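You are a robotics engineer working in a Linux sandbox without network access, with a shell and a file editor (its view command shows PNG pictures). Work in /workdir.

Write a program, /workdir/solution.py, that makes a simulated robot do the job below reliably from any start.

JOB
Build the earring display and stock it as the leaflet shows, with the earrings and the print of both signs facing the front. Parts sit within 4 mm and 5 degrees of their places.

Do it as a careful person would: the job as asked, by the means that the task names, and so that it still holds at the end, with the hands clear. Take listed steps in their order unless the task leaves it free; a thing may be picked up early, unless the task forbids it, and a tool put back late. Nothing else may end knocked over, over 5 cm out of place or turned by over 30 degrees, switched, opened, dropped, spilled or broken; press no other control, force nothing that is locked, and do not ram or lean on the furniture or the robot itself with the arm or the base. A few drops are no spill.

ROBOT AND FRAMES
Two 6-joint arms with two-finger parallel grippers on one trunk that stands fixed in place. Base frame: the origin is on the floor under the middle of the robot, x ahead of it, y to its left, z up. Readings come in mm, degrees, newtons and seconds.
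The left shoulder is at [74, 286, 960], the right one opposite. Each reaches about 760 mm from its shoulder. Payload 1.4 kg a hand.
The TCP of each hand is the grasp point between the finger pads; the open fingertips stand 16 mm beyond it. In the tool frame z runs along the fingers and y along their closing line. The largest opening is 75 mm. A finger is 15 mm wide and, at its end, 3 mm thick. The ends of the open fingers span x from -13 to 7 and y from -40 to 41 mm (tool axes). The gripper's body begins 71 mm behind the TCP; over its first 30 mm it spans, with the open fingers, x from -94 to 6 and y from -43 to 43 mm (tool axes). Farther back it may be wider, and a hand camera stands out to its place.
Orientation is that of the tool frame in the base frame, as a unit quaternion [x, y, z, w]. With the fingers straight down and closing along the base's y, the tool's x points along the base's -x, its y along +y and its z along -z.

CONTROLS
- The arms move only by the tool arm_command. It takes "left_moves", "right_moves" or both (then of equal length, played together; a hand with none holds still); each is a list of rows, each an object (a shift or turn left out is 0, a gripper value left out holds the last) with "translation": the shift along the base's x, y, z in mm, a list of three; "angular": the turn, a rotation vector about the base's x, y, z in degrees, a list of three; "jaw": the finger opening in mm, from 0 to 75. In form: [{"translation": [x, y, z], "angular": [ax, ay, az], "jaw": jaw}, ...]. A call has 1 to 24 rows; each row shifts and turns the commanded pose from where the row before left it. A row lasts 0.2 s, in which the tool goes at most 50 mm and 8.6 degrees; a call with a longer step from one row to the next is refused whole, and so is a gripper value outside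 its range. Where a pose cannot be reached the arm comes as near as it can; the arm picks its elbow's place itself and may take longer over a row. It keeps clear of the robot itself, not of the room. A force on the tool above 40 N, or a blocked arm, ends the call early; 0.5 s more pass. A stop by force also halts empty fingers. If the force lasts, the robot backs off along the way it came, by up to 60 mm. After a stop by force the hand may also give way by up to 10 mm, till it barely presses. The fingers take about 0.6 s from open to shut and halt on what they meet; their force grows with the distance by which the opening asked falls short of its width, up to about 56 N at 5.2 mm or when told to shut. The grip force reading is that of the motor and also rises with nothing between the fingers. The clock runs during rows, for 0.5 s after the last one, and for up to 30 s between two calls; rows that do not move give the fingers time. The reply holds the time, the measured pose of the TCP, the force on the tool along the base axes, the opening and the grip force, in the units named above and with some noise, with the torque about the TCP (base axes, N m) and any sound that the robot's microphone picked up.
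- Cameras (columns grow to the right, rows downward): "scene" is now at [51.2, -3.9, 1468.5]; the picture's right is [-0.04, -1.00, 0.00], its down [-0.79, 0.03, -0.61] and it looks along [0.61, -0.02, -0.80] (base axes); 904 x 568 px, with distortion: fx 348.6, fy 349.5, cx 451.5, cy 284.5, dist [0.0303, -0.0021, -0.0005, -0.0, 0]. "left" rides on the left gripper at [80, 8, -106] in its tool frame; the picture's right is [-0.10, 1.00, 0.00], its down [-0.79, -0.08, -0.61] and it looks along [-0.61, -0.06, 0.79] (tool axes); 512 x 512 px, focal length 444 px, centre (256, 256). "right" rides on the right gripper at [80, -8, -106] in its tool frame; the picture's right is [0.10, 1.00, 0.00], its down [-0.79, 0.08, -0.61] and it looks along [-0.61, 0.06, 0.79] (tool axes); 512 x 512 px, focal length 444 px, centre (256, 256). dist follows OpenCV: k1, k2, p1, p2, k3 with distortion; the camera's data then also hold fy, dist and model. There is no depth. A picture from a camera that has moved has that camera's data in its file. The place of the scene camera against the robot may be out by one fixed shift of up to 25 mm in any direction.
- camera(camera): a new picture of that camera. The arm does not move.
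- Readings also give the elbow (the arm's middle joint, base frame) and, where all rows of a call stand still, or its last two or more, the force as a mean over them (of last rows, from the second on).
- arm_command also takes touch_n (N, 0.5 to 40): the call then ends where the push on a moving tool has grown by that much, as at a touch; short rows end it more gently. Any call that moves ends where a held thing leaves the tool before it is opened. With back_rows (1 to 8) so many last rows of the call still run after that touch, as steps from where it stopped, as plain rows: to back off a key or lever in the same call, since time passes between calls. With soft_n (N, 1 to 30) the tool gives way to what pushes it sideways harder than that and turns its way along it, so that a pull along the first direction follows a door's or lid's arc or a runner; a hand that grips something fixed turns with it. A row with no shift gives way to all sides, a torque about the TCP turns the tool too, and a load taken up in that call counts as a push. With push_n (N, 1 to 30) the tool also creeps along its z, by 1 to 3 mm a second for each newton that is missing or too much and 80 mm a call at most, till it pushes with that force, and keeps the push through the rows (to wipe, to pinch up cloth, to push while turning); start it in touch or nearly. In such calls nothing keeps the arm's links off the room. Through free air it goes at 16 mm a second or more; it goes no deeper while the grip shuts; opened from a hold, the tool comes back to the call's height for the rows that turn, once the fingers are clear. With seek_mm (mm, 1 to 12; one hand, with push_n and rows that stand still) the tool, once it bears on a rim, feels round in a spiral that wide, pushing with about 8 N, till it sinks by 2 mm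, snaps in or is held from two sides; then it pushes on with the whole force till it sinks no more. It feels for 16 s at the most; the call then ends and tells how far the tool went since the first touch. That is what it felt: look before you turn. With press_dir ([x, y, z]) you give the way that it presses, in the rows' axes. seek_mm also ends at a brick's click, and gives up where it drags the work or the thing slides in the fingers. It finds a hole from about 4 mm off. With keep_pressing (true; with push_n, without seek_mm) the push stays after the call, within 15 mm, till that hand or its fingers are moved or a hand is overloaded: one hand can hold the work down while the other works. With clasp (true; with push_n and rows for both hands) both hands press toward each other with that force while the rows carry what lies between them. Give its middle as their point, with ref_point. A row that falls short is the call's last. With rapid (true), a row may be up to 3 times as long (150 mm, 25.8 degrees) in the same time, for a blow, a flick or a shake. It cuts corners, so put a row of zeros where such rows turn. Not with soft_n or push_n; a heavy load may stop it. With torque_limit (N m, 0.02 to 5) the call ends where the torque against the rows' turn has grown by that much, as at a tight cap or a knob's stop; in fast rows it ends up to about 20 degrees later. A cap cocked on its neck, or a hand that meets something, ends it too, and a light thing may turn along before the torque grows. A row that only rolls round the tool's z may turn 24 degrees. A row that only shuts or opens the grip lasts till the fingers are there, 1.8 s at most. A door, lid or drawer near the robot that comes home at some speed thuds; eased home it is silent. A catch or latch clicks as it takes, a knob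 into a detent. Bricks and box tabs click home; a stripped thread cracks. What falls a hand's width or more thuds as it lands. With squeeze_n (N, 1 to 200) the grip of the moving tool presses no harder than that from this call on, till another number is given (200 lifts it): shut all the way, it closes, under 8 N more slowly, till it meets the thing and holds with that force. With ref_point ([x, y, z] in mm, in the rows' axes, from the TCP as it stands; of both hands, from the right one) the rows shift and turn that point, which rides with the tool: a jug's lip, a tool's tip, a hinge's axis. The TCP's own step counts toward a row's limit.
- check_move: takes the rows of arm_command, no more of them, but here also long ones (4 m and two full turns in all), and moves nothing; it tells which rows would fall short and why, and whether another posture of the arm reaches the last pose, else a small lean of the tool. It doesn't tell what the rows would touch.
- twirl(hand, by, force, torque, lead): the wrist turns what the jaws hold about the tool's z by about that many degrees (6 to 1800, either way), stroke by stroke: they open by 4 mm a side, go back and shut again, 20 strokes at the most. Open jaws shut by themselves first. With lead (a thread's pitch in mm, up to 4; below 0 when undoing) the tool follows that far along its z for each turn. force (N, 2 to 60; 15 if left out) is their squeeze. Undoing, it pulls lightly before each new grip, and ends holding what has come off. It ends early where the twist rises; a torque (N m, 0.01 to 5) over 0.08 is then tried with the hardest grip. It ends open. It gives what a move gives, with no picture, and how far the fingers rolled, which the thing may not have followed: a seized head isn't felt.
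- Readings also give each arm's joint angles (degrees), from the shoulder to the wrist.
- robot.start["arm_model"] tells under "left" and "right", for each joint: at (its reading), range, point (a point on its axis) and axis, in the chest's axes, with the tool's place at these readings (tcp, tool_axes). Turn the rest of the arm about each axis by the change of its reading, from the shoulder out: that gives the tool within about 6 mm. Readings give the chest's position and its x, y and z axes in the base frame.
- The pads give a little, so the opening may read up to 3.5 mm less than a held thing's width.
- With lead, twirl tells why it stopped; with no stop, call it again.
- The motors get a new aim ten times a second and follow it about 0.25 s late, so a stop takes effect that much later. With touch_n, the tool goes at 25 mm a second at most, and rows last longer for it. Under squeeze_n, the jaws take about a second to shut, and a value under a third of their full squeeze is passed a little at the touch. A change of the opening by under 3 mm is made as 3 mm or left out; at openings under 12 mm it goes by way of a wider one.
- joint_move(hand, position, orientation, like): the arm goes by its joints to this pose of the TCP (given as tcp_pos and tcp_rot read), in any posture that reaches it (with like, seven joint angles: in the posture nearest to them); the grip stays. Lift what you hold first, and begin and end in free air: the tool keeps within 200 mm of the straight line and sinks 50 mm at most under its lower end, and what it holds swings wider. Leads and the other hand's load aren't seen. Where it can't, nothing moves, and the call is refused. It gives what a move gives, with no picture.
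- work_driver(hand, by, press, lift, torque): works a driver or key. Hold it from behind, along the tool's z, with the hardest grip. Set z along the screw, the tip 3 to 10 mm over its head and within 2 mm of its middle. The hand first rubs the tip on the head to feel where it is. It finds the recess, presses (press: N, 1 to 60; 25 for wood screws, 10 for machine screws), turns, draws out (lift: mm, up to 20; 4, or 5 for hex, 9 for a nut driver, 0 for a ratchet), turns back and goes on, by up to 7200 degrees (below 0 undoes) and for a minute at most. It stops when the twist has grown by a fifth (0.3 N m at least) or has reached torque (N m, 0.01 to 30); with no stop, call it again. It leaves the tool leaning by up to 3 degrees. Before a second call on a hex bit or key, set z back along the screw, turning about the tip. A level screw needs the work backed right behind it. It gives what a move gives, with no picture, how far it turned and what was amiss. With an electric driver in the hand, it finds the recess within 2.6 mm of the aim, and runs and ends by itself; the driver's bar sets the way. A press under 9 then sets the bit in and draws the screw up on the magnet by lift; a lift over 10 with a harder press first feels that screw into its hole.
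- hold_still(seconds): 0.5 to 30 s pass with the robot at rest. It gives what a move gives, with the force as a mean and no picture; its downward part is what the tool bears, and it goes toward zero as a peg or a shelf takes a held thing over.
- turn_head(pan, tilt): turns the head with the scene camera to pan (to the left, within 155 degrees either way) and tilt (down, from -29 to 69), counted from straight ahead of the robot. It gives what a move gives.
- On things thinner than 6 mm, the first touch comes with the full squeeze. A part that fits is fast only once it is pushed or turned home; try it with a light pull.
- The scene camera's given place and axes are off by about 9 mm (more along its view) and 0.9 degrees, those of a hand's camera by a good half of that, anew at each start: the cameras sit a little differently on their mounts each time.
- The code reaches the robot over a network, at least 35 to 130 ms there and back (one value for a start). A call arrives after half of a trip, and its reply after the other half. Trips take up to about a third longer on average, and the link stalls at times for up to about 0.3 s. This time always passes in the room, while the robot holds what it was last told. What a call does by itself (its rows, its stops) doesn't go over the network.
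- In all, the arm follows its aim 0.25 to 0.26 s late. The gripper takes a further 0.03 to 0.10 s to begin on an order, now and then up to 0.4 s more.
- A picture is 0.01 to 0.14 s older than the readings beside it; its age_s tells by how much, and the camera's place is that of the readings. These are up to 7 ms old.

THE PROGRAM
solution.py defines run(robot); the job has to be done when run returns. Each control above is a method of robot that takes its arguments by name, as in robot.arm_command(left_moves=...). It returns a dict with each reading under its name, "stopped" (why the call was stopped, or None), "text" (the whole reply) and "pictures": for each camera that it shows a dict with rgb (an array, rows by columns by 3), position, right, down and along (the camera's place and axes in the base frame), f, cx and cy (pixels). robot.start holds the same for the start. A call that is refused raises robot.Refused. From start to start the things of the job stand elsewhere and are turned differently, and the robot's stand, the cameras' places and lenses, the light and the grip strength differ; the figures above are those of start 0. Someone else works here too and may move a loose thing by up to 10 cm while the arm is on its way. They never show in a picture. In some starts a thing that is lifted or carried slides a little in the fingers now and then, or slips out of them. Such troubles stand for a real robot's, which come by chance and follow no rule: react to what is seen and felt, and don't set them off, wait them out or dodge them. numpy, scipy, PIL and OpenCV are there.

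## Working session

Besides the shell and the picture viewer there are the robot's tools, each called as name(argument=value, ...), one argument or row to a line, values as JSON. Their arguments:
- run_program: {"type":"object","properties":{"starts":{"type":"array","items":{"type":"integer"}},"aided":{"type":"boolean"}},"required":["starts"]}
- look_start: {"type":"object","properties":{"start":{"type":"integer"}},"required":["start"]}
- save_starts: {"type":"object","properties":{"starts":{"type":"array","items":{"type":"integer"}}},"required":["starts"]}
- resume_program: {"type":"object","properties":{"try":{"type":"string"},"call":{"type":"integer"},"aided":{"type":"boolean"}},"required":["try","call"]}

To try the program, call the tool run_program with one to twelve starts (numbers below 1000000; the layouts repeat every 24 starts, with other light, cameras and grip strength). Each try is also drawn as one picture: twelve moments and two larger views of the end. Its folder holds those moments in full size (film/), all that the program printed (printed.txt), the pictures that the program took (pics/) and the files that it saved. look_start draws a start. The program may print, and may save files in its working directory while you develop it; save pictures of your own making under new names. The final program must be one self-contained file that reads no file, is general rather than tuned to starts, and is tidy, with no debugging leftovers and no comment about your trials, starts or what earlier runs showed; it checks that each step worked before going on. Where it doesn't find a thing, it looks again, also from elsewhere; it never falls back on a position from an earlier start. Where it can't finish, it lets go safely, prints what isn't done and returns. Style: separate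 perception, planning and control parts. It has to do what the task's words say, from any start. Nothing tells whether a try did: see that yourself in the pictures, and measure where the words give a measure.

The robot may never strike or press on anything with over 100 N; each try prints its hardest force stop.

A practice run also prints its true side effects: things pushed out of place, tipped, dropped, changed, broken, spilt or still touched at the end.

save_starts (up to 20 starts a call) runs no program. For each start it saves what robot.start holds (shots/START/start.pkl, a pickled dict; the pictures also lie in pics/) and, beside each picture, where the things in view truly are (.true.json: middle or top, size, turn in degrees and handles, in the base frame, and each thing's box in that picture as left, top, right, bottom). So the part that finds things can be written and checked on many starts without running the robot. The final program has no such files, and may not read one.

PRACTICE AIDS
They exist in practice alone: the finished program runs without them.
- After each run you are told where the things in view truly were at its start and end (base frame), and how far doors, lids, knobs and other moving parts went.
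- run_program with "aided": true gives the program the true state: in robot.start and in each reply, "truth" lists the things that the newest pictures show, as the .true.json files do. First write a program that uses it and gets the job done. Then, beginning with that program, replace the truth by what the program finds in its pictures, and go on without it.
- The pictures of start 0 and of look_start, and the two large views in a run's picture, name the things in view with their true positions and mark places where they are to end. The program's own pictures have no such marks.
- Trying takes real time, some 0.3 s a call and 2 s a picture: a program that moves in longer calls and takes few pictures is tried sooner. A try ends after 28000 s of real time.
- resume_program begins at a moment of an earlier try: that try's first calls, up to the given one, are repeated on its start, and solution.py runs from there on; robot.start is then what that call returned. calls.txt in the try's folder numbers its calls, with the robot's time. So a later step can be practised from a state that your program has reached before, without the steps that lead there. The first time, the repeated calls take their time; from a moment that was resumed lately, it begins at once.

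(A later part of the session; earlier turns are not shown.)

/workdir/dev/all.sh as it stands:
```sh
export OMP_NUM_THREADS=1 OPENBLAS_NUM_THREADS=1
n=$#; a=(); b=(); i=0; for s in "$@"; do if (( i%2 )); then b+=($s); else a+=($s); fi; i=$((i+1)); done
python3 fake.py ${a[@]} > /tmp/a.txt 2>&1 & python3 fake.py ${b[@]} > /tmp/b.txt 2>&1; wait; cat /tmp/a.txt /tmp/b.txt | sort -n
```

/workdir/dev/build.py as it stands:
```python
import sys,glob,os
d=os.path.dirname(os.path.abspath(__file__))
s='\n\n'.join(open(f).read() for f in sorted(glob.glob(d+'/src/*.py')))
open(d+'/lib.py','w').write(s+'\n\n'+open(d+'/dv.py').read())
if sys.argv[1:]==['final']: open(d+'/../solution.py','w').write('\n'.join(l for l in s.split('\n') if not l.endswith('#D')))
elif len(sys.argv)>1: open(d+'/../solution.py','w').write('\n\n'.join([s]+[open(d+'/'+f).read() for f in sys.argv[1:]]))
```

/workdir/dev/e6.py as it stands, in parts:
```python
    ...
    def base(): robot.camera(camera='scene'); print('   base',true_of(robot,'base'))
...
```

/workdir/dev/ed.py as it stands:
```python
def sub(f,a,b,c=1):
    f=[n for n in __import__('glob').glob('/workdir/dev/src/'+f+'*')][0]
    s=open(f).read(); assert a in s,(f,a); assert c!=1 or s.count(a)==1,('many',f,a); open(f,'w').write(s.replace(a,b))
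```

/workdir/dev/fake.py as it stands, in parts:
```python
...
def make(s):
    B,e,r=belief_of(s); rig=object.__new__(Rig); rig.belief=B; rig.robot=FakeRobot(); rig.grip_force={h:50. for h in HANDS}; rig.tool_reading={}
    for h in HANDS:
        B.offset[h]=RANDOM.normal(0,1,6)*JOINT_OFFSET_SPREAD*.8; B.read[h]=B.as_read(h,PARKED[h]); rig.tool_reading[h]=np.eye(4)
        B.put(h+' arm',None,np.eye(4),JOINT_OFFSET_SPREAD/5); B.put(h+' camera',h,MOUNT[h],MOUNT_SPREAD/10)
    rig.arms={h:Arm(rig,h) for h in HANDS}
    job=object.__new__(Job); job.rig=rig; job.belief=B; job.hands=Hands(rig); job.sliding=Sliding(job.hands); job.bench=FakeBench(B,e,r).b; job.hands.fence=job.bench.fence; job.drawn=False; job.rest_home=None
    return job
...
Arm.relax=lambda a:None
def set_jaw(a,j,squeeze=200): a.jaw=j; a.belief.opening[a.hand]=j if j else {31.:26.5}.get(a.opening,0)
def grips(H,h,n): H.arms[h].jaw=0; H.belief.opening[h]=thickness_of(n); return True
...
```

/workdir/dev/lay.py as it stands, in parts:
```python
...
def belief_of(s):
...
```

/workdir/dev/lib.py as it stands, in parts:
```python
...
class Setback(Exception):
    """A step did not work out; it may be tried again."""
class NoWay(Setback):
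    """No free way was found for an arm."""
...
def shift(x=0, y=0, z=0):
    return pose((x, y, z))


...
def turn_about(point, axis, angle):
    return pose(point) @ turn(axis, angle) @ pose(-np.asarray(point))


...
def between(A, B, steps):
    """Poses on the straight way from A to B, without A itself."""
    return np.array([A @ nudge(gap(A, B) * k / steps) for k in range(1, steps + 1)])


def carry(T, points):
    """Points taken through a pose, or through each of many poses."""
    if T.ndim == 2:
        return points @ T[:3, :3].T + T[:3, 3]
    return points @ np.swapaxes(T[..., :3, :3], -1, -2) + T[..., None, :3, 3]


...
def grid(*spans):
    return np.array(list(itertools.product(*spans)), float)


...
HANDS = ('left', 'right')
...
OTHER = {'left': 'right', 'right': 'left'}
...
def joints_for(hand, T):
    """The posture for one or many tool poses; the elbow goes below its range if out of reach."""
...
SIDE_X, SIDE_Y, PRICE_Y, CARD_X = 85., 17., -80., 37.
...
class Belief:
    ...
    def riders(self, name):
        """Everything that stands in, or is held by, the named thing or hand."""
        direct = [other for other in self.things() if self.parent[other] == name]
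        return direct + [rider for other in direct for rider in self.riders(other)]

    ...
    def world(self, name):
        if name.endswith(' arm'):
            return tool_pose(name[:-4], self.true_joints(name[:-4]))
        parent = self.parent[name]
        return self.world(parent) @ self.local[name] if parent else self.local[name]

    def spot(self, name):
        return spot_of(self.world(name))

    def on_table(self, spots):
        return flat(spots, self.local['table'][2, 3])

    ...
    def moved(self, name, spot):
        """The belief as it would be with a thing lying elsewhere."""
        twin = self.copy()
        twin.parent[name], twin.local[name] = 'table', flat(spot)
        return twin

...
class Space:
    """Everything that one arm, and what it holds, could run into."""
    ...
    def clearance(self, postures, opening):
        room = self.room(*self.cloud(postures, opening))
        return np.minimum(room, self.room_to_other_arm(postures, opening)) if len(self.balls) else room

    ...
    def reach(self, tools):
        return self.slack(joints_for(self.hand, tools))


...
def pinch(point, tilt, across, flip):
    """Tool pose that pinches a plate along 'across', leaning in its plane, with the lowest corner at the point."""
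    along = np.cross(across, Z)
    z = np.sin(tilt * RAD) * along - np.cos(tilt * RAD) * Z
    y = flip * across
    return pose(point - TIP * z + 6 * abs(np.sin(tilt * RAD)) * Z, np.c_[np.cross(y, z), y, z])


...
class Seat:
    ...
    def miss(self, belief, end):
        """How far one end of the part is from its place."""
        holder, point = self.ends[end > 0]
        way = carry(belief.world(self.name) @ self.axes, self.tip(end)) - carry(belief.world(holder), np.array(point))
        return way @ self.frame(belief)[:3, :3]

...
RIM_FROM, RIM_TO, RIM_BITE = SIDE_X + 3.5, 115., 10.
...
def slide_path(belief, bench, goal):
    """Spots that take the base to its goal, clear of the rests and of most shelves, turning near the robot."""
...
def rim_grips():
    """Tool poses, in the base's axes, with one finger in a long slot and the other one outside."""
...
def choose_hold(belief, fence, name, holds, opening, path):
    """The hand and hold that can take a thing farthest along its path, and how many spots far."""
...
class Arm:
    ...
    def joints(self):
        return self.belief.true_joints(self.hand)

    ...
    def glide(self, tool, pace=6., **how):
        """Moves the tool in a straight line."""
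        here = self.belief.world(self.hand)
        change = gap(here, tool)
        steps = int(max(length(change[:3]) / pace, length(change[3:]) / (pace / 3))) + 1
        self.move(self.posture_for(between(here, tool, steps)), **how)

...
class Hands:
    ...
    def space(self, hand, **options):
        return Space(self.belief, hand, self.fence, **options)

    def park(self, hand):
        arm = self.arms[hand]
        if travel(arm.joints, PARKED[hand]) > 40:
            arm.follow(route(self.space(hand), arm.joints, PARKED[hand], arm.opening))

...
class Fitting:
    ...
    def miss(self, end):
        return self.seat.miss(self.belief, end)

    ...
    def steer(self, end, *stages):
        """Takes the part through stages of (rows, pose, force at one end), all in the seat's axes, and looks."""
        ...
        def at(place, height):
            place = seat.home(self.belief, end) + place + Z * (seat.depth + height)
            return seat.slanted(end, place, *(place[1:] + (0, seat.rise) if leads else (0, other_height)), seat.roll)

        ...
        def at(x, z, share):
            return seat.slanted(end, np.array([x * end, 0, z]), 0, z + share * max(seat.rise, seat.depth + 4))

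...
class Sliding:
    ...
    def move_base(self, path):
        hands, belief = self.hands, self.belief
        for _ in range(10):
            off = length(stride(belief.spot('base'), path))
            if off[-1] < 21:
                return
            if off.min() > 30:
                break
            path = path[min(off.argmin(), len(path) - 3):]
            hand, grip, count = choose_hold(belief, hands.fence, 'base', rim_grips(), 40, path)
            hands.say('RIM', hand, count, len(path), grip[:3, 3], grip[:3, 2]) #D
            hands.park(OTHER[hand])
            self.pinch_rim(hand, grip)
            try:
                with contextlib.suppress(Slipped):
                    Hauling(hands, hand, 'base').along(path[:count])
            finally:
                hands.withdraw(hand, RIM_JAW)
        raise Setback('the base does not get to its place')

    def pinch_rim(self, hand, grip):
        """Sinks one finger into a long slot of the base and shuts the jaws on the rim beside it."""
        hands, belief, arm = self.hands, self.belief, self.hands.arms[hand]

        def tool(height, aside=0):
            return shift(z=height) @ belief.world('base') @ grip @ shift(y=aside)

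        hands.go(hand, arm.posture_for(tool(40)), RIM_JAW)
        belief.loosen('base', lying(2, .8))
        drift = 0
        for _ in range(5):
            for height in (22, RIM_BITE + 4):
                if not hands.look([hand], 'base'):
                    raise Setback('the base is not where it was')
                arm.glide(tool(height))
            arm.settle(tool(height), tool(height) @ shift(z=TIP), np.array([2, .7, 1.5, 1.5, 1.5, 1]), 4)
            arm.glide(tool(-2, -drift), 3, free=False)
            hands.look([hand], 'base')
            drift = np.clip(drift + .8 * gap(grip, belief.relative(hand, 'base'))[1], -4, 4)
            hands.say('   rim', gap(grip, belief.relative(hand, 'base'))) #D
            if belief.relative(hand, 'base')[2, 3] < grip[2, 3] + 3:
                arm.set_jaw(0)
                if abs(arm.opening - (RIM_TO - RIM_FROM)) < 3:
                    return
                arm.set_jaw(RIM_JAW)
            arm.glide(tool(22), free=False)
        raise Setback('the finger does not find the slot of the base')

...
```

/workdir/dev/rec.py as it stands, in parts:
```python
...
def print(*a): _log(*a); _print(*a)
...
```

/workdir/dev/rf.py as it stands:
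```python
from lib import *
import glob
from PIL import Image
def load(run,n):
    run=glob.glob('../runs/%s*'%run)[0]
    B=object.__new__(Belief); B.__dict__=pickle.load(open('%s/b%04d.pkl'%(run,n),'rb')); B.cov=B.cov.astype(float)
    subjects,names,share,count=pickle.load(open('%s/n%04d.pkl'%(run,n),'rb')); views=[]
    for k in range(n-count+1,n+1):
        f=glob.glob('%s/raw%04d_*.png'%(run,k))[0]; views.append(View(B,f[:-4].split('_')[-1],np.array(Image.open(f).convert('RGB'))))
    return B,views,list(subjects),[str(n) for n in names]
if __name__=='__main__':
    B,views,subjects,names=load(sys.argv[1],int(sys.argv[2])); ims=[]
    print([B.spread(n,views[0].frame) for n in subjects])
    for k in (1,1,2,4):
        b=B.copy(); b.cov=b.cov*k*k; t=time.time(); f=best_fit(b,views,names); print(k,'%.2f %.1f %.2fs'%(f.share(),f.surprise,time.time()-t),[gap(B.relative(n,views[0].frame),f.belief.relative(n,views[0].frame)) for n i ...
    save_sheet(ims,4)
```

```bash
cd /workdir/dev; cp -r src src_036; python3 - <<'E'
from ed import sub
sub('h_s','''        self.steer(end, (3, at(-6, 3, .9), Y - Z), (3, at(-5, 1, 1), -Y - Z), (2, at(-4, 1, 1), -Z))
        along, height = 2.5 * end * X, self.miss(end)[2].clip(0, 3) + 1.5
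        self.steer(end, (4, at(1.5, height, 1), along), (3, at(1.5, height, .75), along),
                   (3, at(1.5, 1, .5), along - Z + .7 * Y), (3, at(1, 0, .2), .7 * along - Z - .7 * Y),
                   (2, at(0, 0, 0), -2 * Z))
''','''        self.steer(end, (3, at(-6, 3, .9), Y - Z), (3, at(-5, 1, 1), -Y - Z), (2, at(-4, 1, 1), -Z))
        height = self.miss(end)[2].clip(1, 2.5) + 1.5
        for push in (2.5, 3.2, 4, 5):
            along = push * end * X
            self.steer(end, (4, at(1.5, height, .75), along + Y / 2), (3, at(1.5, height, .75), along - Y / 2),
                       (1, at(1.5, height, .75), along))
            if self.miss(end)[2] > seat.depth - 1:
                return
            if self.miss(end)[0] * end > -2.2:
                break
            height += (3 - self.miss(end)[2]) / 2
        self.steer(end, (3, at(1.5, .5, .5), along - Z + .7 * Y), (3, at(1, 0, .2), .7 * along - Z - .7 * Y),
                   (2, at(0, 0, 0), -2 * Z))
''')
sub('h_s','''        for _ in range(2):
            if self.space(hand, alone=True).clearance(arm.joints[None], 0)[0] > 9:
                return
            if belief.riders(hand):
                return arm.glide(shift(z=35) @ belief.world(hand), 4, free=False)
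''','''        space = self.space(hand, alone=True)
        for _ in range(2):
            if space.clearance(arm.joints[None], 0)[0] > 9:
                return
            if belief.riders(hand):
                tools = between(belief.world(hand), shift(z=35) @ belief.world(hand), 7)
                return arm.glide(tools[(space.reach(tools[1:]) > 3).cumprod().sum()], 4, free=False)
''')
sub('f_w','''def rim_grips():
    """Tool poses, in the base's axes, with one finger in a long slot and the other one outside."""
    cases = grid((-1, 1), (-52, -26, 0, 26, 52), range(-45, 46, 9), (1, -1))
    grips = np.array([pinch(np.array([way * (RIM_FROM + RIM_TO) / 2, SIDE_Y + along, 20 - RIM_BITE]), tilt, X, flip)
                      for way, along, tilt, flip in cases])
''','''def rim_grips(lean):
    """Tool poses, in the base's axes, with one finger in a long slot and the other one outside.

    A hand that leans outward reaches farther, but holds less surely.
    """
    cases = grid((-1, 1), (-52, -26, 0, 26, 52), range(-45, 46, 9), (1, -1))
    grips = np.array([pinch(np.array([way * (RIM_FROM + RIM_TO) / 2, SIDE_Y + along, 20 - RIM_BITE]), tilt, X, flip)
                      for way, along, tilt, flip in cases])
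''')
sub('f_w','''    return grips[(in_slot | ~sunk).all(1) & ((points[..., 2] - radii).min(1) > 18 - RIM_BITE - 2)]
''','''    fits = (in_slot | ~sunk).all(1) & ((points[..., 2] - radii).min(1) > 18 - RIM_BITE - 2)
    return np.array([turn_about(np.array([way * RIM_FROM, 0, 15]), Y, way * lean) @ grip
                     for way, grip in zip(cases[fits, 0], grips[fits])])
''')
sub('f_w','''def choose_hold(belief, fence, name, holds, opening, path):''','''def choose_hold(belief, fence, name, holds, opening, path, least_slack=12):''')
sub('f_w','''        counts = (slack > 12).sum(0)''','''        counts = (slack > least_slack).sum(0)''')
sub('f_w','''        raise Setback(f'no hold on the {name} is in reach')
    return max(choices, key=lambda choice: choice[0])[1:]''','''        raise NoWay(f'no hold on the {name} is in reach')
    return max(choices, key=lambda choice: choice[0])[1:]


def choose_rim_grip(belief, fence, path):
    """The hand, grip, squeeze and count of spots for a pull on the base.  Far away, a light first pull has to do."""
    for lean, least_slack in ((0, 12), (0, 8), (8, 8), (13, 8)):
        with contextlib.suppress(NoWay):
            return *choose_hold(belief, fence, 'base', rim_grips(lean), 40, path[:8 if lean else None], least_slack), \\
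                20 if lean else 200
    return *choose_hold(belief, fence, 'base', rim_grips(13), 40, path[:6], 2), 20''')
E
cat > r1.py <<'E'
from rf import *
B=load('036_start41',32)[0]
for lean in (0,8,13):
  G=rim_grips(lean); print('lean',lean,len(G))
  for dx in (-14,0,20,40,60):
    b=B.moved('base',B.spot('base')+(dx,0,0)); out=[]
    for hand in HANDS:
        sp=Space(b,hand,None,ignore=['base'],alone=True)
        tools=b.world('base')@G
        s=np.minimum(sp.reach(tools),sp.reach(shift(z=35)@tools)); k=s.argmax()
        out.append((hand,float(s.max().round(1))))
    print(dx,out)
  g=G[len(G)//2+3]
  for jaw in (31,34):
    print(jaw,[carry(g,np.array([[0,s*jaw/2,15],[0,s*(jaw/2+2.7),15],[0,s*jaw/2,5],[0,s*(jaw/2+4.4),5]]))[:,[0,2]].round(1).tolist() for s in (1,-1)])
E
python3 build.py dv.py rec.py; python3 r1.py; cat lib.py
```

```text
lean 0 124
-14 [('left', 12.9), ('right', 3.7)]
0 [('left', 6.0), ('right', -12.1)]
20 [('left', -11.7), ('right', -20.9)]
40 [('left', -20.3), ('right', -30.1)]
60 [('left', -29.3), ('right', -39.6)]
31 [[[86.2, 10.0], [83.6, 10.0], [86.2, 20.0], [81.8, 20.0]], [[117.2, 10.0], [120.0, 10.0], [117.2, 20.0], [121.6, 20.0]]]
34 [[[84.8, 10.0], [82.0, 10.0], [84.8, 20.0], [80.4, 20.0]], [[118.8, 10.0], [121.4, 10.0], [118.8, 20.0], [123.2, 20.0]]]
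lean 8 124
-14 [('left', 28.0), ('right', 20.8)]
0 [('left', 21.2), ('right', 13.9)]
20 [('left', 11.4), ('right', 4.0)]
40 [('left', 1.6), ('right', -14.4)]
60 [('left', -15.5), ('right', -23.3)]
31 [[[85.6, 10.4], [82.9, 10.7], [87.0, 20.3], [82.6, 20.9]], [[116.3, 6.0], [118.9, 5.7], [117.7, 16.0], [122.0, 15.3]]]
34 [[[84.1, 10.6], [81.4, 10.9], [85.5, 20.5], [81.1, 21.1]], [[117.8, 5.8], [120.4, 5.5], [119.2, 15.7], [123.5, 15.1]]]
lean 13 124
-14 [('left', 37.3), ('right', 31.6)]
0 [('left', 30.4), ('right', 24.5)]
20 [('left', 20.7), ('right', 14.6)]
40 [('left', 11.0), ('right', 4.7)]
60 [('left', 1.2), ('right', -13.8)]
31 [[[85.2, 10.6], [82.6, 11.2], [87.4, 20.4], [83.1, 21.4]], [[115.4, 3.7], [118.0, 3.1], [117.6, 13.4], [121.9, 12.4]]]
34 [[[83.7, 11.0], [81.1, 11.6], [86.0, 20.7], [81.7, 21.7]], [[116.8, 3.3], [119.5, 2.7], [119.1, 13.1], [123.4, 12.1]]]
"""Builds the earring display and stocks it as the leaflet shows.

Lengths are in mm and angles in degrees.  A pose is a 4 x 4 matrix; a small change of a pose
is six numbers (shift, rotation vector) in the pose's own axes.
"""
import contextlib
import functools
import itertools

import cv2
import numpy as np
from scipy.spatial.distance import cdist
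from scipy.spatial.transform import Rotation

X, Y, Z = np.eye(3)
RAD = np.pi / 180
RANDOM = np.random.default_rng(0)


class Setback(Exception):
    """A step did not work out; it may be tried again."""


class NoWay(Setback):
    """No free way was found for an arm."""


class Blocked(Setback):
    """An arm has stopped because it lagged too far behind its aim."""


class Slipped(Setback):
    """A thing has slid in the fingers, or out of them."""


# ======================================================================================
# Geometry
# ======================================================================================

def pose(place=(0, 0, 0), axes=None):
    T = np.eye(4)
    T[:3, 3] = place
    if axes is not None:
        T[:3, :3] = axes
    return T


def shift(x=0, y=0, z=0):
    return pose((x, y, z))


def turn(axis, angle):
    return nudge(np.r_[0, 0, 0, np.multiply(axis, angle)])


def nudge(change):
    return pose(change[:3], Rotation.from_rotvec(change[3:], degrees=True).as_matrix())


def turn_about(point, axis, angle):
    return pose(point) @ turn(axis, angle) @ pose(-np.asarray(point))


def inverse(T):
    return np.linalg.inv(T)


def gap(A, B):
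    """The change that takes pose A to pose B."""
    D = inverse(A) @ B
    return np.r_[D[:3, 3], Rotation.from_matrix(D[:3, :3]).as_rotvec(degrees=True)]


def between(A, B, steps):
    """Poses on the straight way from A to B, without A itself."""
    return np.array([A @ nudge(gap(A, B) * k / steps) for k in range(1, steps + 1)])


def carry(T, points):
    """Points taken through a pose, or through each of many poses."""
    if T.ndim == 2:
        return points @ T[:3, :3].T + T[:3, 3]
    return points @ np.swapaxes(T[..., :3, :3], -1, -2) + T[..., None, :3, 3]


def transfer(T):
    """Turns a small change of some pose P into the same change, told in the pose P @ T."""
    M = np.zeros((6, 6))
    M[:3, :3] = M[3:, 3:] = T[:3, :3].T
    M[:3, 3:] = T[:3, :3].T @ np.cross(np.eye(3), T[:3, 3]).T * RAD
    return M


def flat(spots, z=0):
    """The pose of a thing that lies flat, for one or many spots (x, y, yaw)."""
    x, y, yaw = np.moveaxis(np.asarray(spots, float), -1, 0)
    T = np.tile(shift(z=z), x.shape + (1, 1))
    cos, sin = np.cos(yaw * RAD), np.sin(yaw * RAD)
    T[..., 0, 0], T[..., 0, 1], T[..., 0, 3], T[..., 1, 0], T[..., 1, 1], T[..., 1, 3] = cos, -sin, x, sin, cos, y
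    return T


def spot_of(T):
    return np.array([T[0, 3], T[1, 3], np.degrees(np.arctan2(T[1, 0], T[0, 0]))])


def wrap(angle, period=360):
    return (angle + period / 2) % period - period / 2


def length(vectors):
    return np.linalg.norm(vectors, axis=-1)


def grid(*spans):
    return np.array(list(itertools.product(*spans)), float)


def dots(a, b, pitch):
    return np.linspace(a, b, int(np.ceil(length(np.subtract(b, a)) / pitch)) + 1)


# ======================================================================================
# Model of the robot
# ======================================================================================
# Joints: heading, shoulder, elbow, wrist pitch, wrist yaw, roll.

HANDS = ('left', 'right')
SIGN = {'left': 1, 'right': -1}
OTHER = {'left': 'right', 'right': 'left'}
ROOT = {hand: np.array([60., 300 * SIGN[hand], 960]) for hand in HANDS}
SHOULDER_OUT, UPPER_ARM, FOREARM, WRIST, ELBOW_SET = 20., 264., 252.24, 74., 13.76
HUB = np.array([-44., 0, -166.3])
JOINT_LOW = np.array([-110, -80, 24, -87, -87, -117.])
JOINT_HIGH = np.array([110, 115, 168, 87, 87, 117.])
PARKED = {'left': np.array([52, -9, 107, 72, 0, 0.]), 'right': np.array([-22, -18, 112, 76, 0, 0.])}
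MOUNT = {'left': nudge([79.6, 7.7, -106.2, -28.43, -31.34, 91.76]),
         'right': nudge([79.6, -7.7, -106.2, -30.57, -27.72, 81.08])}
FOCAL, PIXELS = 444.4, 512
TIP = 15.
WIDE_OPEN = 75.


def arm_links(hand, q):
    """Tool pose, and the shoulder, elbow, wrist and wrist motor, for one or many postures."""
    heading, shoulder, elbow, pitch, yaw, roll = np.moveaxis(np.radians(q), -1, 0)[..., None]
    out = np.cos(heading) * X + np.sin(heading) * Y
    side = np.cos(heading) * Y - np.sin(heading) * X

    def lean(angle):
        return np.sin(angle) * out + np.cos(angle) * Z

    at_shoulder = ROOT[hand] + SHOULDER_OUT * out
    at_elbow = at_shoulder + UPPER_ARM * lean(shoulder)
    at_wrist = at_elbow + FOREARM * lean(shoulder + elbow - ELBOW_SET * RAD)
    link, inward = lean(shoulder + elbow + pitch), lean(shoulder + elbow + pitch + np.pi / 2)
    hub = at_wrist + WRIST * link
    z = np.cos(yaw) * link + np.sin(yaw) * side
    across = np.cos(yaw) * side - np.sin(yaw) * link
    x = np.cos(roll) * inward + np.sin(roll) * across
    y = np.cos(roll) * across - np.sin(roll) * inward
    T = np.zeros(x.shape[:-1] + (4, 4))
    T[..., :3, :] = np.stack([x, y, z, hub - HUB[0] * x - HUB[2] * z], -1)
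    T[..., 3, 3] = 1
    return T, at_shoulder, at_elbow, at_wrist, hub - 68 * inward


def tool_pose(hand, q):
    return arm_links(hand, q)[0]


def joints_for(hand, T):
    """The posture for one or many tool poses; the elbow goes below its range if out of reach."""
    x, z = T[..., :3, 0], T[..., :3, 2]
    hub = T[..., :3, 3] + T[..., :3, :3] @ HUB - ROOT[hand]
    heading = np.arctan2(hub[..., 1], hub[..., 0])[..., None]
    out = np.cos(heading) * X + np.sin(heading) * Y
    side = np.cos(heading) * Y - np.sin(heading) * X
    pitch = np.arctan2((z * out).sum(-1), z[..., 2]) % (2 * np.pi)
    yaw = np.arcsin(np.clip((z * side).sum(-1), -1, 1))
    r = (hub * out).sum(-1) - WRIST * np.sin(pitch) - SHOULDER_OUT
    h = hub[..., 2] - WRIST * np.cos(pitch)
    cosine = (r * r + h * h - UPPER_ARM ** 2 - FOREARM ** 2) / (2 * UPPER_ARM * FOREARM)
    bend = np.arccos(np.clip(cosine, -1, 1)) - np.maximum(cosine - 1, 0)
    shoulder = np.arctan2(r, h) - np.arctan2(FOREARM * np.sin(bend), UPPER_ARM + FOREARM * np.cos(bend))
    elbow = bend + ELBOW_SET * RAD
    inward = np.cos(pitch)[..., None] * out - np.sin(pitch)[..., None] * Z
    roll = np.arctan2((x * np.cross(z, inward)).sum(-1), (x * inward).sum(-1))
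    return np.degrees(np.stack([heading[..., 0], shoulder, elbow, pitch - shoulder - elbow, yaw, roll], -1))


def joint_slack(q):
    """Degrees to the nearest limit; the last ones of the elbow add little reach and count less."""
    bent = q[..., 2] - JOINT_LOW[2]
    return np.minimum(np.minimum(q - JOINT_LOW, JOINT_HIGH - q).min(-1), bent * (bent.clip(0) + 20) / 100)


def jacobian(hand, q):
    """Change of the tool pose for one degree of each joint."""
    T = tool_pose(hand, np.vstack([q, q + 1e-3 * np.eye(6)]))
    D = inverse(T[0]) @ T[1:]
    return np.vstack([D[:, :3, 3].T, np.array([D[:, 2, 1], D[:, 0, 2], D[:, 1, 0]]) / RAD]) * 1e3


def within_limits(hand, q, low, high):
    """The posture between limits that comes nearest to the tool pose of another, leaning rather than short."""
    tool, weights = tool_pose(hand, q), np.array([1, 1, 1, 1.5, 1.5, 1.5])
    free = np.ones(6, bool)
    while not ((q >= low) & (q <= high)).all():
        free &= (q > low) & (q < high)
        q = q.clip(low, high)
        for _ in range(2):
            J = (jacobian(hand, q) * weights[:, None])[:, free]
            error = gap(tool_pose(hand, q), tool) * weights
            q[free] += np.linalg.solve(J.T @ J + .1 * np.eye(free.sum()), J.T @ error)
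    return q


def leverage(hand, q, point):
    """The joint torques, in N mm, for a force at a point and a torque."""
    T, J = tool_pose(hand, q), jacobian(hand, q)
    turning = (T[:3, :3] @ J[3:]).T
    return np.c_[(T[:3, :3] @ J[:3]).T / RAD + np.cross(turning, point - T[:3, 3]), turning]


def sag(hand, q):
    """How far the links give under their own weight, which the motors do not read."""
    T, _, elbow, wrist, _ = arm_links(hand, q)
    out = np.stack([np.cos(q[..., 0] * RAD), np.sin(q[..., 0] * RAD)], -1)
    palm = T[..., :3, 3] + T[..., :3, :3] @ [-28, 0, -119]
    r = [((p - ROOT[hand])[..., :2] * out).sum(-1) for p in (elbow, wrist, palm)]
    give = np.zeros(q.shape)
    give[..., 1] = 6e-4 * (1.2 * r[0] + .9 * r[1] + r[2])
    give[..., 3] = 4e-3 * (r[2] - r[1])
    return give


# A finger in tool axes, y counted outward from its pad: rows of (z, x from, x to, thickness).
FINGER = np.array([[15, -5.5, 6.5, 2.7], [-13, -31, 6.5, 7.5], [-52, -91, 6.5, 24], [-68, -93, 7, 28]])
PALM = grid((-84, 3), (-43, 43), (-90, -55))


def finger_points():
    points = []
    for a, b in zip(FINGER, FINGER[1:]):
        for z, x0, x1, thick in dots(a, b, 6 if a[0] > 0 else 13)[int(a[0] < 0):]:
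            points += [(x0, 0, z), (x1, 0, z), *dots((x0, thick, z), (x1, thick, z), 11)]
    return np.array(points)


FINGER_POINTS = finger_points()
HAND_BALLS = np.array([*[(x, y, -78, 14) for x in (-73, -54, -35, -15) for y in (-32, -11, 11, 32)],
                       *[(-44, 0, z, 31) for z in range(-105, -200, -18)], (-83, 0, -100, 19),
                       *[(x, 0, -128, 9) for x in range(-5, 80, 12)], (88, 0, -117, 25)], float)


def finger_pair(points, opening):
    outward = points + (0, opening / 2, 0)
    return [outward, outward * (1, -1, 1)]


def arm_balls(hand, q):
    """Centres and radii of balls that cover the links behind the hand."""
    _, shoulder, elbow, wrist, motor = arm_links(hand, q)
    centres = [motor, *np.linspace(wrist, elbow, 7), *np.linspace(elbow, shoulder, 5)[1:]]
    return np.stack(centres, -2), np.array([46, 45, 36, 36, 38, 40, 44, 52, 44, 44, 46, 55.])


def hand_cloud(tool, opening):
    """Centres and radii of balls that stand for the hand."""
    fingers = np.vstack(finger_pair(FINGER_POINTS, opening))
    return carry(tool, np.vstack([fingers, HAND_BALLS[:, :3]])), np.r_[np.zeros(len(fingers)), HAND_BALLS[:, 3]]


def arm_cloud(hand, q, opening):
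    (points, radii), (links, link_radii) = hand_cloud(tool_pose(hand, q), opening), arm_balls(hand, q)
    return np.concatenate([points, links], -2), np.r_[radii, link_radii]


def hand_hulls(opening):
    """Convex pieces, in tool axes, of the fingers and the palm."""
    rings = [grid((x0, x1), (0, thick), (z,)) for z, x0, x1, thick in FINGER]
    return [PALM] + [hull for a, b in zip(rings, rings[1:]) for hull in finger_pair(np.vstack([a, b]), opening)]


# ======================================================================================
# Models of the parts
# ======================================================================================
# A part's origin is the middle of its underside; x runs to the viewer's right, y to the back.

class Shape:
    """Boxes for clearance and occlusion, and dots along the edges that a camera can see."""

    def __init__(self, boxes, edges):
        self.low, self.high = np.array(boxes, float).transpose(1, 0, 2)
        self.bounds = np.array([self.low.min(0), self.high.max(0)])
        self.middle, self.size = self.bounds.mean(0), self.bounds[1] - self.bounds[0]
        rows = []
        for number, (a, b, face, other_face, rim) in enumerate(edges):
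            if other_face[2] > face[2]:
                face, other_face = other_face, face
            count = max(1, round(length(b - a) / (3 if length(b - a) < 80 else 4.5) - .5))
            rows += [np.r_[point, (b - a) / length(b - a), face, other_face, rim, number]
                     for point in np.linspace(a, b, count + 2)[1:-1]]
        rows = np.reshape(rows, (-1, 14))
        self.points, self.tangent, self.face, self.other_face = np.split(rows[:, :12], 4, axis=1)
        self.rim, self.edge = rows[:, 12] > 0, rows[:, 13].astype(int)

    def hides(self, eye, points):
        ray = (points - eye)[:, None] + 1e-9
        a, b = (self.low - eye) / ray, (self.high - eye) / ray
        enter, leave = np.minimum(a, b).max(2), np.maximum(a, b).min(2)
        return ((enter < leave) & (enter < 1) & (leave > 0)).any(1)

    def footprint(self, pitch=1000):
        ring = grid(*self.bounds.T[:2], (0,))[[0, 1, 3, 2, 0]]
        return np.vstack([dots(a, b, pitch)[1:] for a, b in zip(ring, ring[1:])])

    def distance(self, points):
        beyond = np.maximum(self.low - points[:, None], points[:, None] - self.high)
        return (length(np.maximum(beyond, 0)) + np.minimum(beyond.max(2), 0)).min(1)


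def box_edges(low, high):
    edges, span, axes = [], np.array([low, high], float), np.eye(3)
    for k, a, b in itertools.product(range(3), (0, 1), (0, 1)):
        i, j = (k + 1) % 3, (k + 2) % 3
        ends = span.copy()
        ends[:, i], ends[:, j] = span[a, i], span[b, j]
        edges.append((*ends, axes[i] * (2 * a - 1), axes[j] * (2 * b - 1), False))
    return edges


def rim_edges(middle, width, depth, up=Z):
    edges = []
    for (normal, along, a, b), way in itertools.product(((X, Y, width, depth), (Y, X, depth, width)), (-1, 1)):
        centre = middle + way * normal * a / 2
        edges.append((centre - along * b / 2, centre + along * b / 2, up, -way * normal, True))
    return edges


def block(width, depth, height, slots=()):
    box = (-width / 2, -depth / 2, 0), (width / 2, depth / 2, height)
    rims = [edge for x, y, w, d in slots for edge in rim_edges(np.array([x, y, height]), w, d)]
    return Shape([box], box_edges(*box) + rims)


def plate_edges(outline, half):
    """The edges of a plate; its outline runs clockwise as seen from where 'half', half its thickness, points."""
< truncated lines 374-2603 >
...        arm.glide(tool(-2, -drift), 3, free=False)
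            hands.look([hand], 'base')
            drift = np.clip(drift + .8 * gap(grip, belief.relative(hand, 'base'))[1], -4, 4)
            hands.say('   rim', gap(grip, belief.relative(hand, 'base'))) #D
            if belief.relative(hand, 'base')[2, 3] < grip[2, 3] + 3:
                arm.set_jaw(0)
                if abs(arm.opening - (RIM_TO - RIM_FROM)) < 3:
                    return
                arm.set_jaw(RIM_JAW)
            arm.glide(tool(22), free=False)
        raise Setback('the finger does not find the slot of the base')

    def draw_rest(self, goal):
        """Draws the card rest near by one of its cards."""
        hands, belief = self.hands, self.belief
        card = handle_of_rest(belief)
        cost, hand, grip = choose_grip(belief, hands.fence, card, [belief.on_table(goal) @ belief.local[card]])
        hands.say('DRAW', card, hand, cost, grip[:3, 3], grip[:3, 2]) #D
        if not np.isfinite(cost):
            raise Setback('no grip on the card rest is in reach')
        hands.park(OTHER[hand])
        hands.close_on(card, hand, grip)
        try:
            Hauling(hands, hand, 'card rest').along(path_through(belief.spot('card rest'), goal), 8)
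        finally:
            hands.withdraw(hand, thickness_of(card) + JAW_PLAY)

    def push_rest(self, goal):
        """Pushes the card rest back by its front face."""
        hands, belief = self.hands, self.belief
        path = path_through(belief.spot('card rest'), goal)
        hand, hold, count = choose_hold(belief, hands.fence, 'card rest', pushers(), 0, path)
        hands.say('PUSH', hand, count, len(path), hold[:3, 3], hold[:3, 2]) #D
        arm = hands.arms[hand]
        hands.go(hand, arm.posture_for(belief.world('card rest') @ shift(0, -12, 30) @ hold), 0)
        belief.loosen('card rest', lying(2, .8))
        for away in (10, 4, -1):
            if not hands.look([hand], 'card rest'):
                raise Setback('the card rest is not where it was')
            arm.glide(belief.world('card rest') @ shift(y=-away) @ hold, free=away > 0)
        with contextlib.suppress(Slipped):
            Hauling(hands, hand, 'card rest', hold).along(path[:count], 12)
        arm.glide(shift(z=30) @ belief.world(hand) @ shift(z=-15), free=False)


# ======================================================================================
# The job
# ======================================================================================

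HEAD_TURNS = ((0, 54), (-14, 48), (16, 58))
AWKWARD = 12.


class Job:
    """The leaflet's steps in their order.  After a setback the hands draw back and the table is surveyed anew."""

    def __init__(self, robot):
        self.rig = Rig(robot)
        self.belief, self.hands = self.rig.belief, Hands(self.rig)
        self.sliding = Sliding(self.hands)
        self.picture = self.bench = self.workplace = self.rest_home = None
        self.seats, self.drawn = [], False
        self.undone = ['base', *SIDES, *SHELVES, *CARDS, 'price', 'header', 'card rest', 'upright cards']

    def run(self):
        self.rig.park_both()
        self.attempt(self.survey, tries=2)
        for hand in HANDS:
            self.attempt(self.calibrate, hand)
        self.mark_out()
        colours = self.picture.card_colours()
        self.attempt(self.place_base, seats_in_order(self.belief, colours), tries=12)
        self.undone.remove('base')
        self.seats = seats_in_order(self.belief, colours)
        for seat in self.seats:
            self.attempt(self.install, seat, tries=5)
            self.undone.remove(seat.name)
        self.attempt(self.return_rest)
        self.undone.remove('card rest')
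        self.attempt(self.tidy_cards, tries=3)
        self.undone.remove('upright cards')

    def attempt(self, step, *subjects, tries=4):
        for number in range(1, tries + 1):
            try:
                if number > 1:
                    self.hands.draw_back()
                    self.survey()
                return step(*subjects)
            except Setback as setback:
                if number == tries:
                    raise
                print(f'Trying again: {setback}.')

    def leave(self):
        """Ends with the hands empty and clear of everything."""
        for step in (self.hands.draw_back, self.hands.put_back, self.hands.draw_back):
            try:
                step()
            except Setback as setback:
                print(f'While clearing the hands: {setback}.')

    def survey(self):
        for pan, tilt in HEAD_TURNS:
            self.picture = Survey(self.belief, self.rig.scene(pan, tilt))
            missing = self.picture.locate()
            if not missing:
                if self.bench is None:
                    self.mark_out()
                return
        raise Setback(f'not found: {", ".join(missing)}')

    def mark_out(self):
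        self.bench = self.picture.bench()
        self.hands.fence = self.bench.fence

    def calibrate(self, hand):
        """Learns where a hand's camera sits from its fingers, and the arm's errors from the things on the table."""
        hands, belief, arm = self.hands, self.belief, self.rig.arms[hand]
        target = belief.world('base')[:3, 3]
        hands.visit(hand, target, ['base'], lambda later: later.sensitivity(hand, 'base'), near=300)
        for jaw in (25, 50, WIDE_OPEN):
            arm.set_jaw(jaw)
            view = self.rig.view(hand)
            belief.adopt(Fit(belief, lambda guess: dots_of_fingers(guess, view)).belief)
        if not hands.look([hand], *LOOSE_THINGS):
            raise Setback(f'the {hand} camera does not find the base')
        hands.say('calibrated', hand, belief.offset[hand], gap(MOUNT[hand], belief.local[hand + ' camera'])) #D
        hands.park(hand)

    def place_base(self, seats):
        """Step 1: the base comes to where both arms reach all its seats, facing the front."""
        belief = self.belief
        self.hands.put_back()
        path = slide_path(belief, self.bench, choose_workplace(belief, self.bench, seats))
        self.hands.say('WORKPLACE', path[0], path[-1], len(path)) #D
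        for name in SHELVES:
            if in_the_way(belief, name, belief.spot(name), path) > 0:
                self.set_aside(name, path)
        self.sliding.move_base(path)
        self.workplace = belief.spot('base')

    def set_aside(self, name, path, suits=lambda belief: True):
        """Lays a shelf down elsewhere."""
        hands, belief = self.hands, self.belief
        for spot in parking_spots(belief, self.bench, name, path):
            for spot in (spot, spot + (0, 0, 180)):
                cost, hand, grip = choose_grip(belief, hands.fence, name, [belief.on_table(spot)])
                if np.isfinite(cost) and suits(belief.moved(name, spot)):
                    hands.say('PARK', name, belief.spot(name), spot, hand, cost) #D
                    hands.pick(name, hand, grip)
                    return hands.set_down(name, hand, 'table', flat(spot))
        raise Setback(f'no place to put the {name} aside')

    def grip_cost(self, belief, seat):
        """The cost of the best grip for a seat; a shelf is taken to lie whichever way round suits better."""
        cost = seat.best_grip(belief, self.bench.fence)[0]
        if seat.kind == 'shelf':
            belief.swap_ends(seat.name)
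            other = seat.best_grip(belief, self.bench.fence)[0]
            if other < cost:
                return other
            belief.swap_ends(seat.name)
        return cost

    def install(self, seat):
        """Fetches a part, unless it is in a hand already, and puts it in its seat."""
        hands, belief = self.hands, self.belief
        if belief.parent[seat.name] not in HANDS:
            if not belief.riders('base') and length(stride(belief.spot('base'), self.workplace)) > 20:
                self.place_base(self.seats)
            self.bring_within_reach(seat)
            cost, hand, grip = seat.best_grip(belief, hands.fence)
            if not np.isfinite(cost):
                raise Setback(f'no grip on the {seat.name} is in reach')
            hands.say('INSTALL', seat.name, hand, cost, seat.end, grip[:3, 3], grip[:3, 2]) #D
            hands.pick(seat.name, hand, grip, 0 if seat.holds(belief) else LIFT)
        Fitting(hands, belief.parent[seat.name], seat).run()

    def bring_within_reach(self, seat):
        """Where no one grip suits both a part's place and its seat, the part is moved on the way.

        The card rest is drawn near, a shelf is laid down elsewhere, a card stops over in the bottom shelf.
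        """
        belief, card_seats = self.belief, [other for other in self.seats if other.kind == 'card']
        awkward, in_rest = self.grip_cost(belief, seat) > AWKWARD, belief.parent[seat.name] == 'card rest'
        if in_rest and not self.drawn and (awkward or seat.name == handle_of_rest(belief)):
            spot = choose_drawn_spot(belief, self.bench, header_seat())
            if length(stride(belief.spot('card rest'), spot)) > 10:
                if self.rest_home is None:
                    self.rest_home = belief.spot('card rest')
                self.sliding.draw_rest(spot)
            self.drawn, awkward = True, self.grip_cost(belief, seat) > AWKWARD
        if awkward and seat.kind == 'shelf':
            self.set_aside(seat.name, belief.spot('base')[None], lambda later: self.grip_cost(later, seat) < AWKWARD)
            self.grip_cost(belief, seat)
        elif awkward and in_rest and seat in card_seats[:-2]:
            self.hands.say('STAGE') #D
            self.install(slot_seat(seat.name, card_seats[-1].parent, CARD_X, 0, 11))

    def return_rest(self):
        if self.rest_home is None:
            return
        for _ in range(4):
            back = carry(inverse(flat(self.belief.spot('card rest'))), np.r_[self.rest_home[:2], 0])[1]
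            if back < 20:
                return
            self.sliding.push_rest(spot_of(self.belief.world('card rest') @ shift(y=back)))
        raise Setback('the card rest does not go back')

    def leaning_cards(self):
        """Looks over the cards on the display and names those that do not clearly stand upright."""
        hands, belief, leans = self.hands, self.belief, dict.fromkeys(CARDS)
        for hand in HANDS:
            unclear = [card for card in CARDS if leans[card] is None]
            if unclear:
                unsettle_display(belief, hands.filled, .5)
                later = belief.copy()
                for card in unclear:
                    later.loosen(card, (0, 0, 0, 4, 0, 0))
                target = np.mean([belief.world(card)[:3, 3] for card in unclear], axis=0) + 30 * Z
                hands.visit(hand, target, steady_family(belief, 'base') + unclear,
                            functools.partial(lean_sensitivity, cards=unclear), belief=later, near=200)
                if hands.look([hand], 'base'):
                    leans.update({card: card_lean(belief, hands.views, card) for card in unclear})
        hands.say('LEANS', [lean and round(float(lean), 1) for lean in leans.values()], [hands.truth(card)[-2:] for card in CARDS]) #D
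        return {card: lean or 0 for card, lean in leans.items() if lean is None or abs(lean) > LEAN_ALLOWED}

    def stand_up(self, card):
        cost, hand, fork = choose_fork(self.belief, self.bench.fence, card)
        self.hands.say('STAND', card, hand, cost, fork[:3, 3], fork[:3, 2]) #D
        if np.isfinite(cost):
            Righting(self.hands, card, hand, fork).run()

    def tidy_cards(self):
        """The cards have play in their slots, and any touch on the display may tip them; so they are stood up last."""
        for _ in range(6):
            leans = self.leaning_cards()
            if not leans:
                return
            for card in sorted(leans, key=lambda card: (leans[card] < 0, -self.belief.world(card)[2, 3])):
                self.stand_up(card)
        raise Setback('some cards keep leaning')


def run(robot):
    job = Job(robot)
    try:
        job.run()
    except Setback as setback:
        print(f'Giving up: {setback}.  Not done: {", ".join(job.undone)}.')
    job.leave()


# development helpers (not part of the program)
import pickle,sys,time,os
np.set_printoptions(precision=2,suppress=True,linewidth=200)
TRUE_NAME={'display base':'base','stepped side':'side','display shelf':'shelf','header sign':'header','price sign':'price','card rest':'card rest','slotted rest':'side rest'}
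def truth_list(T):
    T=T['things'] if isinstance(T,dict) else T
    return [('card' if 'earring card' in t['name'] else TRUE_NAME[t['name']],t) for t in T if 'earring card' in t['name'] or t['name'] in TRUE_NAME]
def from_truth(belief,T,noise=0,spread=(5,1.5)):
    L=truth_list(T); P=lambda t:flat((*t['centre'][:2],t['yaw'])); of=lambda k:[t for a,t in L if a==k]
    nz=lambda:nudge(RANDOM.normal(0,1,6)*[1,1,0,0,0,.2]*noise)
    for t in of('base'): belief.put('base','table',P(t)@nz(),lying(*spread))
    for i,t in enumerate(of('shelf')): belief.put('shelf %d'%(i+1),'table',P(t)@nz(),lying(*spread))
    s=of('side')
    if len(s)==2: belief.put('side rest','table',flat((*np.mean([t['centre'][:2] for t in s],0),s[0]['yaw']))@nz(),lying(*spread))
    for t in of('header'):
        c=of('card'); belief.put('card rest','table',flat((*np.mean([k['centre'][:2] for k in c],0),t['yaw']))@shift(0,70.5)@nz(),lying(*spread))
    for n,r,l in SUPPLY:
        if r in belief.parent: belief.put(n,r,l,[.3,.6,.1,.1,.6,.2] if kind_of(n)=='side' else [.6,.3,.1,1.5,.1,.4])
def draw_fit(view,fits,k=1.5,text=''):
    im=cv2.resize(view.image.clip(0,255).astype(np.uint8),None,fx=k,fy=k,interpolation=cv2.INTER_CUBIC)
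    m=cv2.resize(view.mask.astype(np.uint8),im.shape[1::-1]); cv2.drawContours(im,cv2.findContours(m,cv2.RETR_LIST,cv2.CHAIN_APPROX_SIMPLE)[0],-1,(80,80,255),1)
    for f in fits:
        if not hasattr(f,'spots'): continue
        for u,t in zip(f.spots.pixels[f.spots.camera==view.camera],f.trust[f.spots.camera==view.camera]): cv2.circle(im,tuple(((u+.5)*k-.5).round().astype(int)),1,(0,255,0) if t>.3 else (255,0,0),-1 if k>1.9 else 0)
    if view.camera!='scene': im=im[::-1,::-1].copy()
    for i,t in enumerate(text.split('\n')): cv2.putText(im,t,(4,14+14*i),0,.45,(255,255,0),1)
    return im
def save_sheet(ims,cols,out='/tmp/s.png'):
    h=max(i.shape[0] for i in ims); w=max(i.shape[1] for i in ims); ims=[np.pad(i,((0,h-i.shape[0]),(0,w-i.shape[1]),(0,0))) for i in ims]; ims+=[ims[0]*0]*(-len(ims)%cols)
    cv2.imwrite(out,np.vstack([np.hstack(ims[i:i+cols]) for i in range(0,len(ims),cols)])[:,:,::-1])

def tag_of():
    import sys
    f=sys._getframe(2); f=f.f_back if f.f_code.co_name=='steer' else f
    return {'run':'high','catch':'catch%d'%(f.f_lineno-f.f_code.co_firstlineno)}.get(f.f_code.co_name,f.f_code.co_name)
Hands.note=Survey.note=Hands.say=Hands.truth=lambda *a:None
```

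```bash
cd /workdir/dev; python3 - <<'E'
from ed import sub
s=open('src/f_workplace.py').read()
i=s.index('def choose_rim_grip')
s=s[:i]+'''def choose_rim_grip(belief, fence, path):
    """The hand, grip and count of spots for a pull on the base, and the squeeze.

    A far base gets a short first pull by a leaning hand, which would tip it if it squeezed hard.
    """
    for lean, least_slack in ((0, 12), (7, 8), (13, 3)):
        with contextlib.suppress(NoWay):
            hold = choose_hold(belief, fence, 'base', rim_grips(lean), 40, path[:9 if lean else None], least_slack)
            return *hold, 20 if lean else 200
    raise NoWay('the base is out of reach')
'''
open('src/f_workplace.py','w').write(s)
sub('f_w','np.array([way * RIM_FROM, 0, 15])','np.array([way * RIM_FROM, 0, 20 - RIM_BITE])')
sub('f_w','''one finger in a long slot and the other one outside.

    A hand that leans outward reaches farther, but holds less surely.
    """''','''one finger in a long slot and the other one outside; they lean outward."""''')
sub('i_s','''            hand, grip, count = choose_hold(belief, hands.fence, 'base', rim_grips(), 40, path)
''','''            hand, grip, count, squeeze = choose_rim_grip(belief, hands.fence, path)
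''')
sub('i_s','self.pinch_rim(hand, grip)','self.pinch_rim(hand, grip, squeeze)')
sub('i_s','def pinch_rim(self, hand, grip):','def pinch_rim(self, hand, grip, squeeze):')
sub('i_s','''                arm.set_jaw(0)
                if abs(arm.opening - (RIM_TO - RIM_FROM)) < 3:''','''                arm.set_jaw(0, squeeze)
                if abs(arm.opening - (RIM_TO - RIM_FROM)) < 3.5:''')
sub('i_s',"grip[:3, 3], grip[:3, 2]) #D\n            hands.park(OTHER[hand])\n            self.pinch","grip[:3, 3], grip[:3, 2], squeeze) #D\n            hands.park(OTHER[hand])\n            self.pinch")
E
sed -i 's/def set_jaw(a,j,squeeze=200)/def set_jaw(a,j,squeeze=200)/' fake.py; python3 build.py dv.py rec.py; awk 'length>120 && !/#D/' src/*.py; cat > r3.py <<'E'
from fake import *
E
python3 - <<'E'
s=open('/workdir/dev/fake.py').read()
if 'DX' not in s:
    s=s.replace("B,e,r=belief_of(s); rig=","B,e,r=belief_of(s); B.local['base']=shift(*eval(os.environ.get('DX','0,0')))@B.local['base']; rig=")
    open('/workdir/dev/fake.py','w').write(s)
E
DX=55,0 bash all.sh 17 5; bash all.sh 0 17
```

```text
5 [385  50 270] PARK PARK RIMl9 RIMl49 si:l3 si:l2 sh:l4 sh:l4 sh:r5 ca:r4 ca:r5 ca:r3 ca:r4 ca:r3 Dca:r1 ca:r3 pr:r3 he:r6 PUSHr15 Sca:l2 Sca:l2 Sca:l2 Sca:l2 Sca:l2 Sca:l2 t77
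17 [430 -10 -90] PARK FAIL the base is out of reach t10
0 [430 -70 -90] PARK RIMr31 si:l7 si:l4 sh:l5 sh:l5 sh:l8 ca:r5 ca:r5 ca:r3 ca:r5 ca:r3 Dca:r1 ca:r3 pr:r3 he:r10 PUSHr13 Sca:r2 Sca:r2 Sca:r2 Sca:r2 Sca:r2 Sca:r2 t74
17 [430 -10 -90] PARK RIMl47 si:l7 si:l5 sh:l4 sh:l5 sh:l6 ca:r5 ca:r5 ca:r4 ca:r7 ca:r3 Dca:r1 ca:r3 pr:r3 he:r8 PUSHr13 Sca:l2 Sca:r2 Sca:r2 Sca:r2 Sca:l2 Sca:l2 t68
```

```bash
cd /workdir/dev; cat > r3.py <<'E'
from lay import *
d,bench=pickle.load(open('/tmp/fail17.pkl','rb')); B=object.__new__(Belief); B.__dict__=d
print(B.spot('base'),B.offset, B.spot('side rest'))
path=slide_path(B,bench,np.array([430,-10,-90.])); print(path[:9])
G=rim_grips(13)
for hand in HANDS:
    sp=Space(B,hand,bench.fence,ignore=['base'],alone=True)
    tools=B.on_table(path[:9])[:,None]@G; s=np.minimum(sp.reach(tools),sp.reach(shift(z=35)@tools)); ks=np.argsort(-s[0])[:4]
    for k in ks: print(hand,s[:,k].round(),sp.clearance(joints_for(hand,tools[:,k]),40).round())
E
python3 r3.py
```

```text
[ 699.   19. -173.] {'left': array([-0.47, -0.09,  0.88,  2.63, -1.81,  2.79]), 'right': array([ 0.97,  0.56,  0.3 , -0.55,  2.1 ,  3.61])} [775. 253. -85.]
[[ 699.     19.   -173.  ]
 [ 691.29   19.37 -172.98]
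 [ 683.58   19.74 -172.96]
 [ 675.87   20.11 -172.94]
 [ 668.16   20.48 -172.91]
 [ 660.45   20.86 -172.89]
 [ 652.75   21.23 -172.87]
 [ 645.04   21.6  -172.85]
 [ 637.33   21.97 -172.83]]
left [16. 19. 23. 27. 31. 34. 38. 41. 40.] [6. 6. 6. 6. 6. 6. 6. 6. 6.]
left [12. 16. 20. 23. 27. 31. 34. 38. 40.] [6. 6. 6. 6. 6. 6. 6. 6. 6.]
left [ 9. 13. 16. 20. 24. 27. 31. 35. 38.] [6. 6. 6. 6. 6. 6. 6. 6. 6.]
left [ 6.  9. 13. 16. 20. 24. 27. 31. 34.] [6. 6. 6. 6. 6. 6. 6. 6. 6.]
right [ 5.  9. 13. 16. 20. 24. 28. 31. 35.] [5. 6. 6. 6. 6. 6. 6. 6. 6.]
right [ 4.  8. 11. 15. 18. 22. 26. 29. 33.] [6. 6. 6. 6. 6. 6. 6. 6. 6.]
right [ 4.  7. 11. 15. 18. 19. 18. 18. 18.] [6. 6. 6. 6. 6. 6. 6. 6. 6.]
right [ 3.  7. 10. 14. 17. 21. 25. 28. 32.] [6. 6. 6. 6. 6. 6. 6. 6. 6.]
```

```bash
cd /workdir/dev; python3 - <<'E'
from ed import sub
sub('f_w','''    return np.array([turn_about(np.array([way * RIM_FROM, 0, 20 - RIM_BITE]), Y, way * lean) @ grip
''','''    return np.array([shift(z=lean / 7) @ turn_about(np.array([way * RIM_FROM, 0, 20 - RIM_BITE]), Y, way * lean) @ grip
''')
E
python3 build.py dv.py rec.py; awk 'length>120 && !/#D/' src/*.py; DX=55,0 bash all.sh 17 7
```

```text
7 [385 -40 -93] PARK PARK RIMl39 RIMl22 si:l3 si:l2 sh:l4 sh:l4 sh:r5 ca:r4 ca:r4 ca:r3 ca:r4 ca:r3 Dca:r1 ca:r3 pr:r3 he:r6 PUSHr17 Sca:l2 Sca:r2 Sca:r2 Sca:r2 Sca:r2 Sca:r2 t75
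17 [430 -10 -90] PARK RIMl9 RIMl43 si:l7 si:l5 sh:l4 sh:l5 sh:l6 ca:r5 ca:r5 ca:r4 ca:r7 ca:r3 Dca:r1 ca:r3 pr:r3 he:r8 PUSHr13 Sca:l2 Sca:r2 Sca:r2 Sca:r2 Sca:l2 Sca:l2 t70
```

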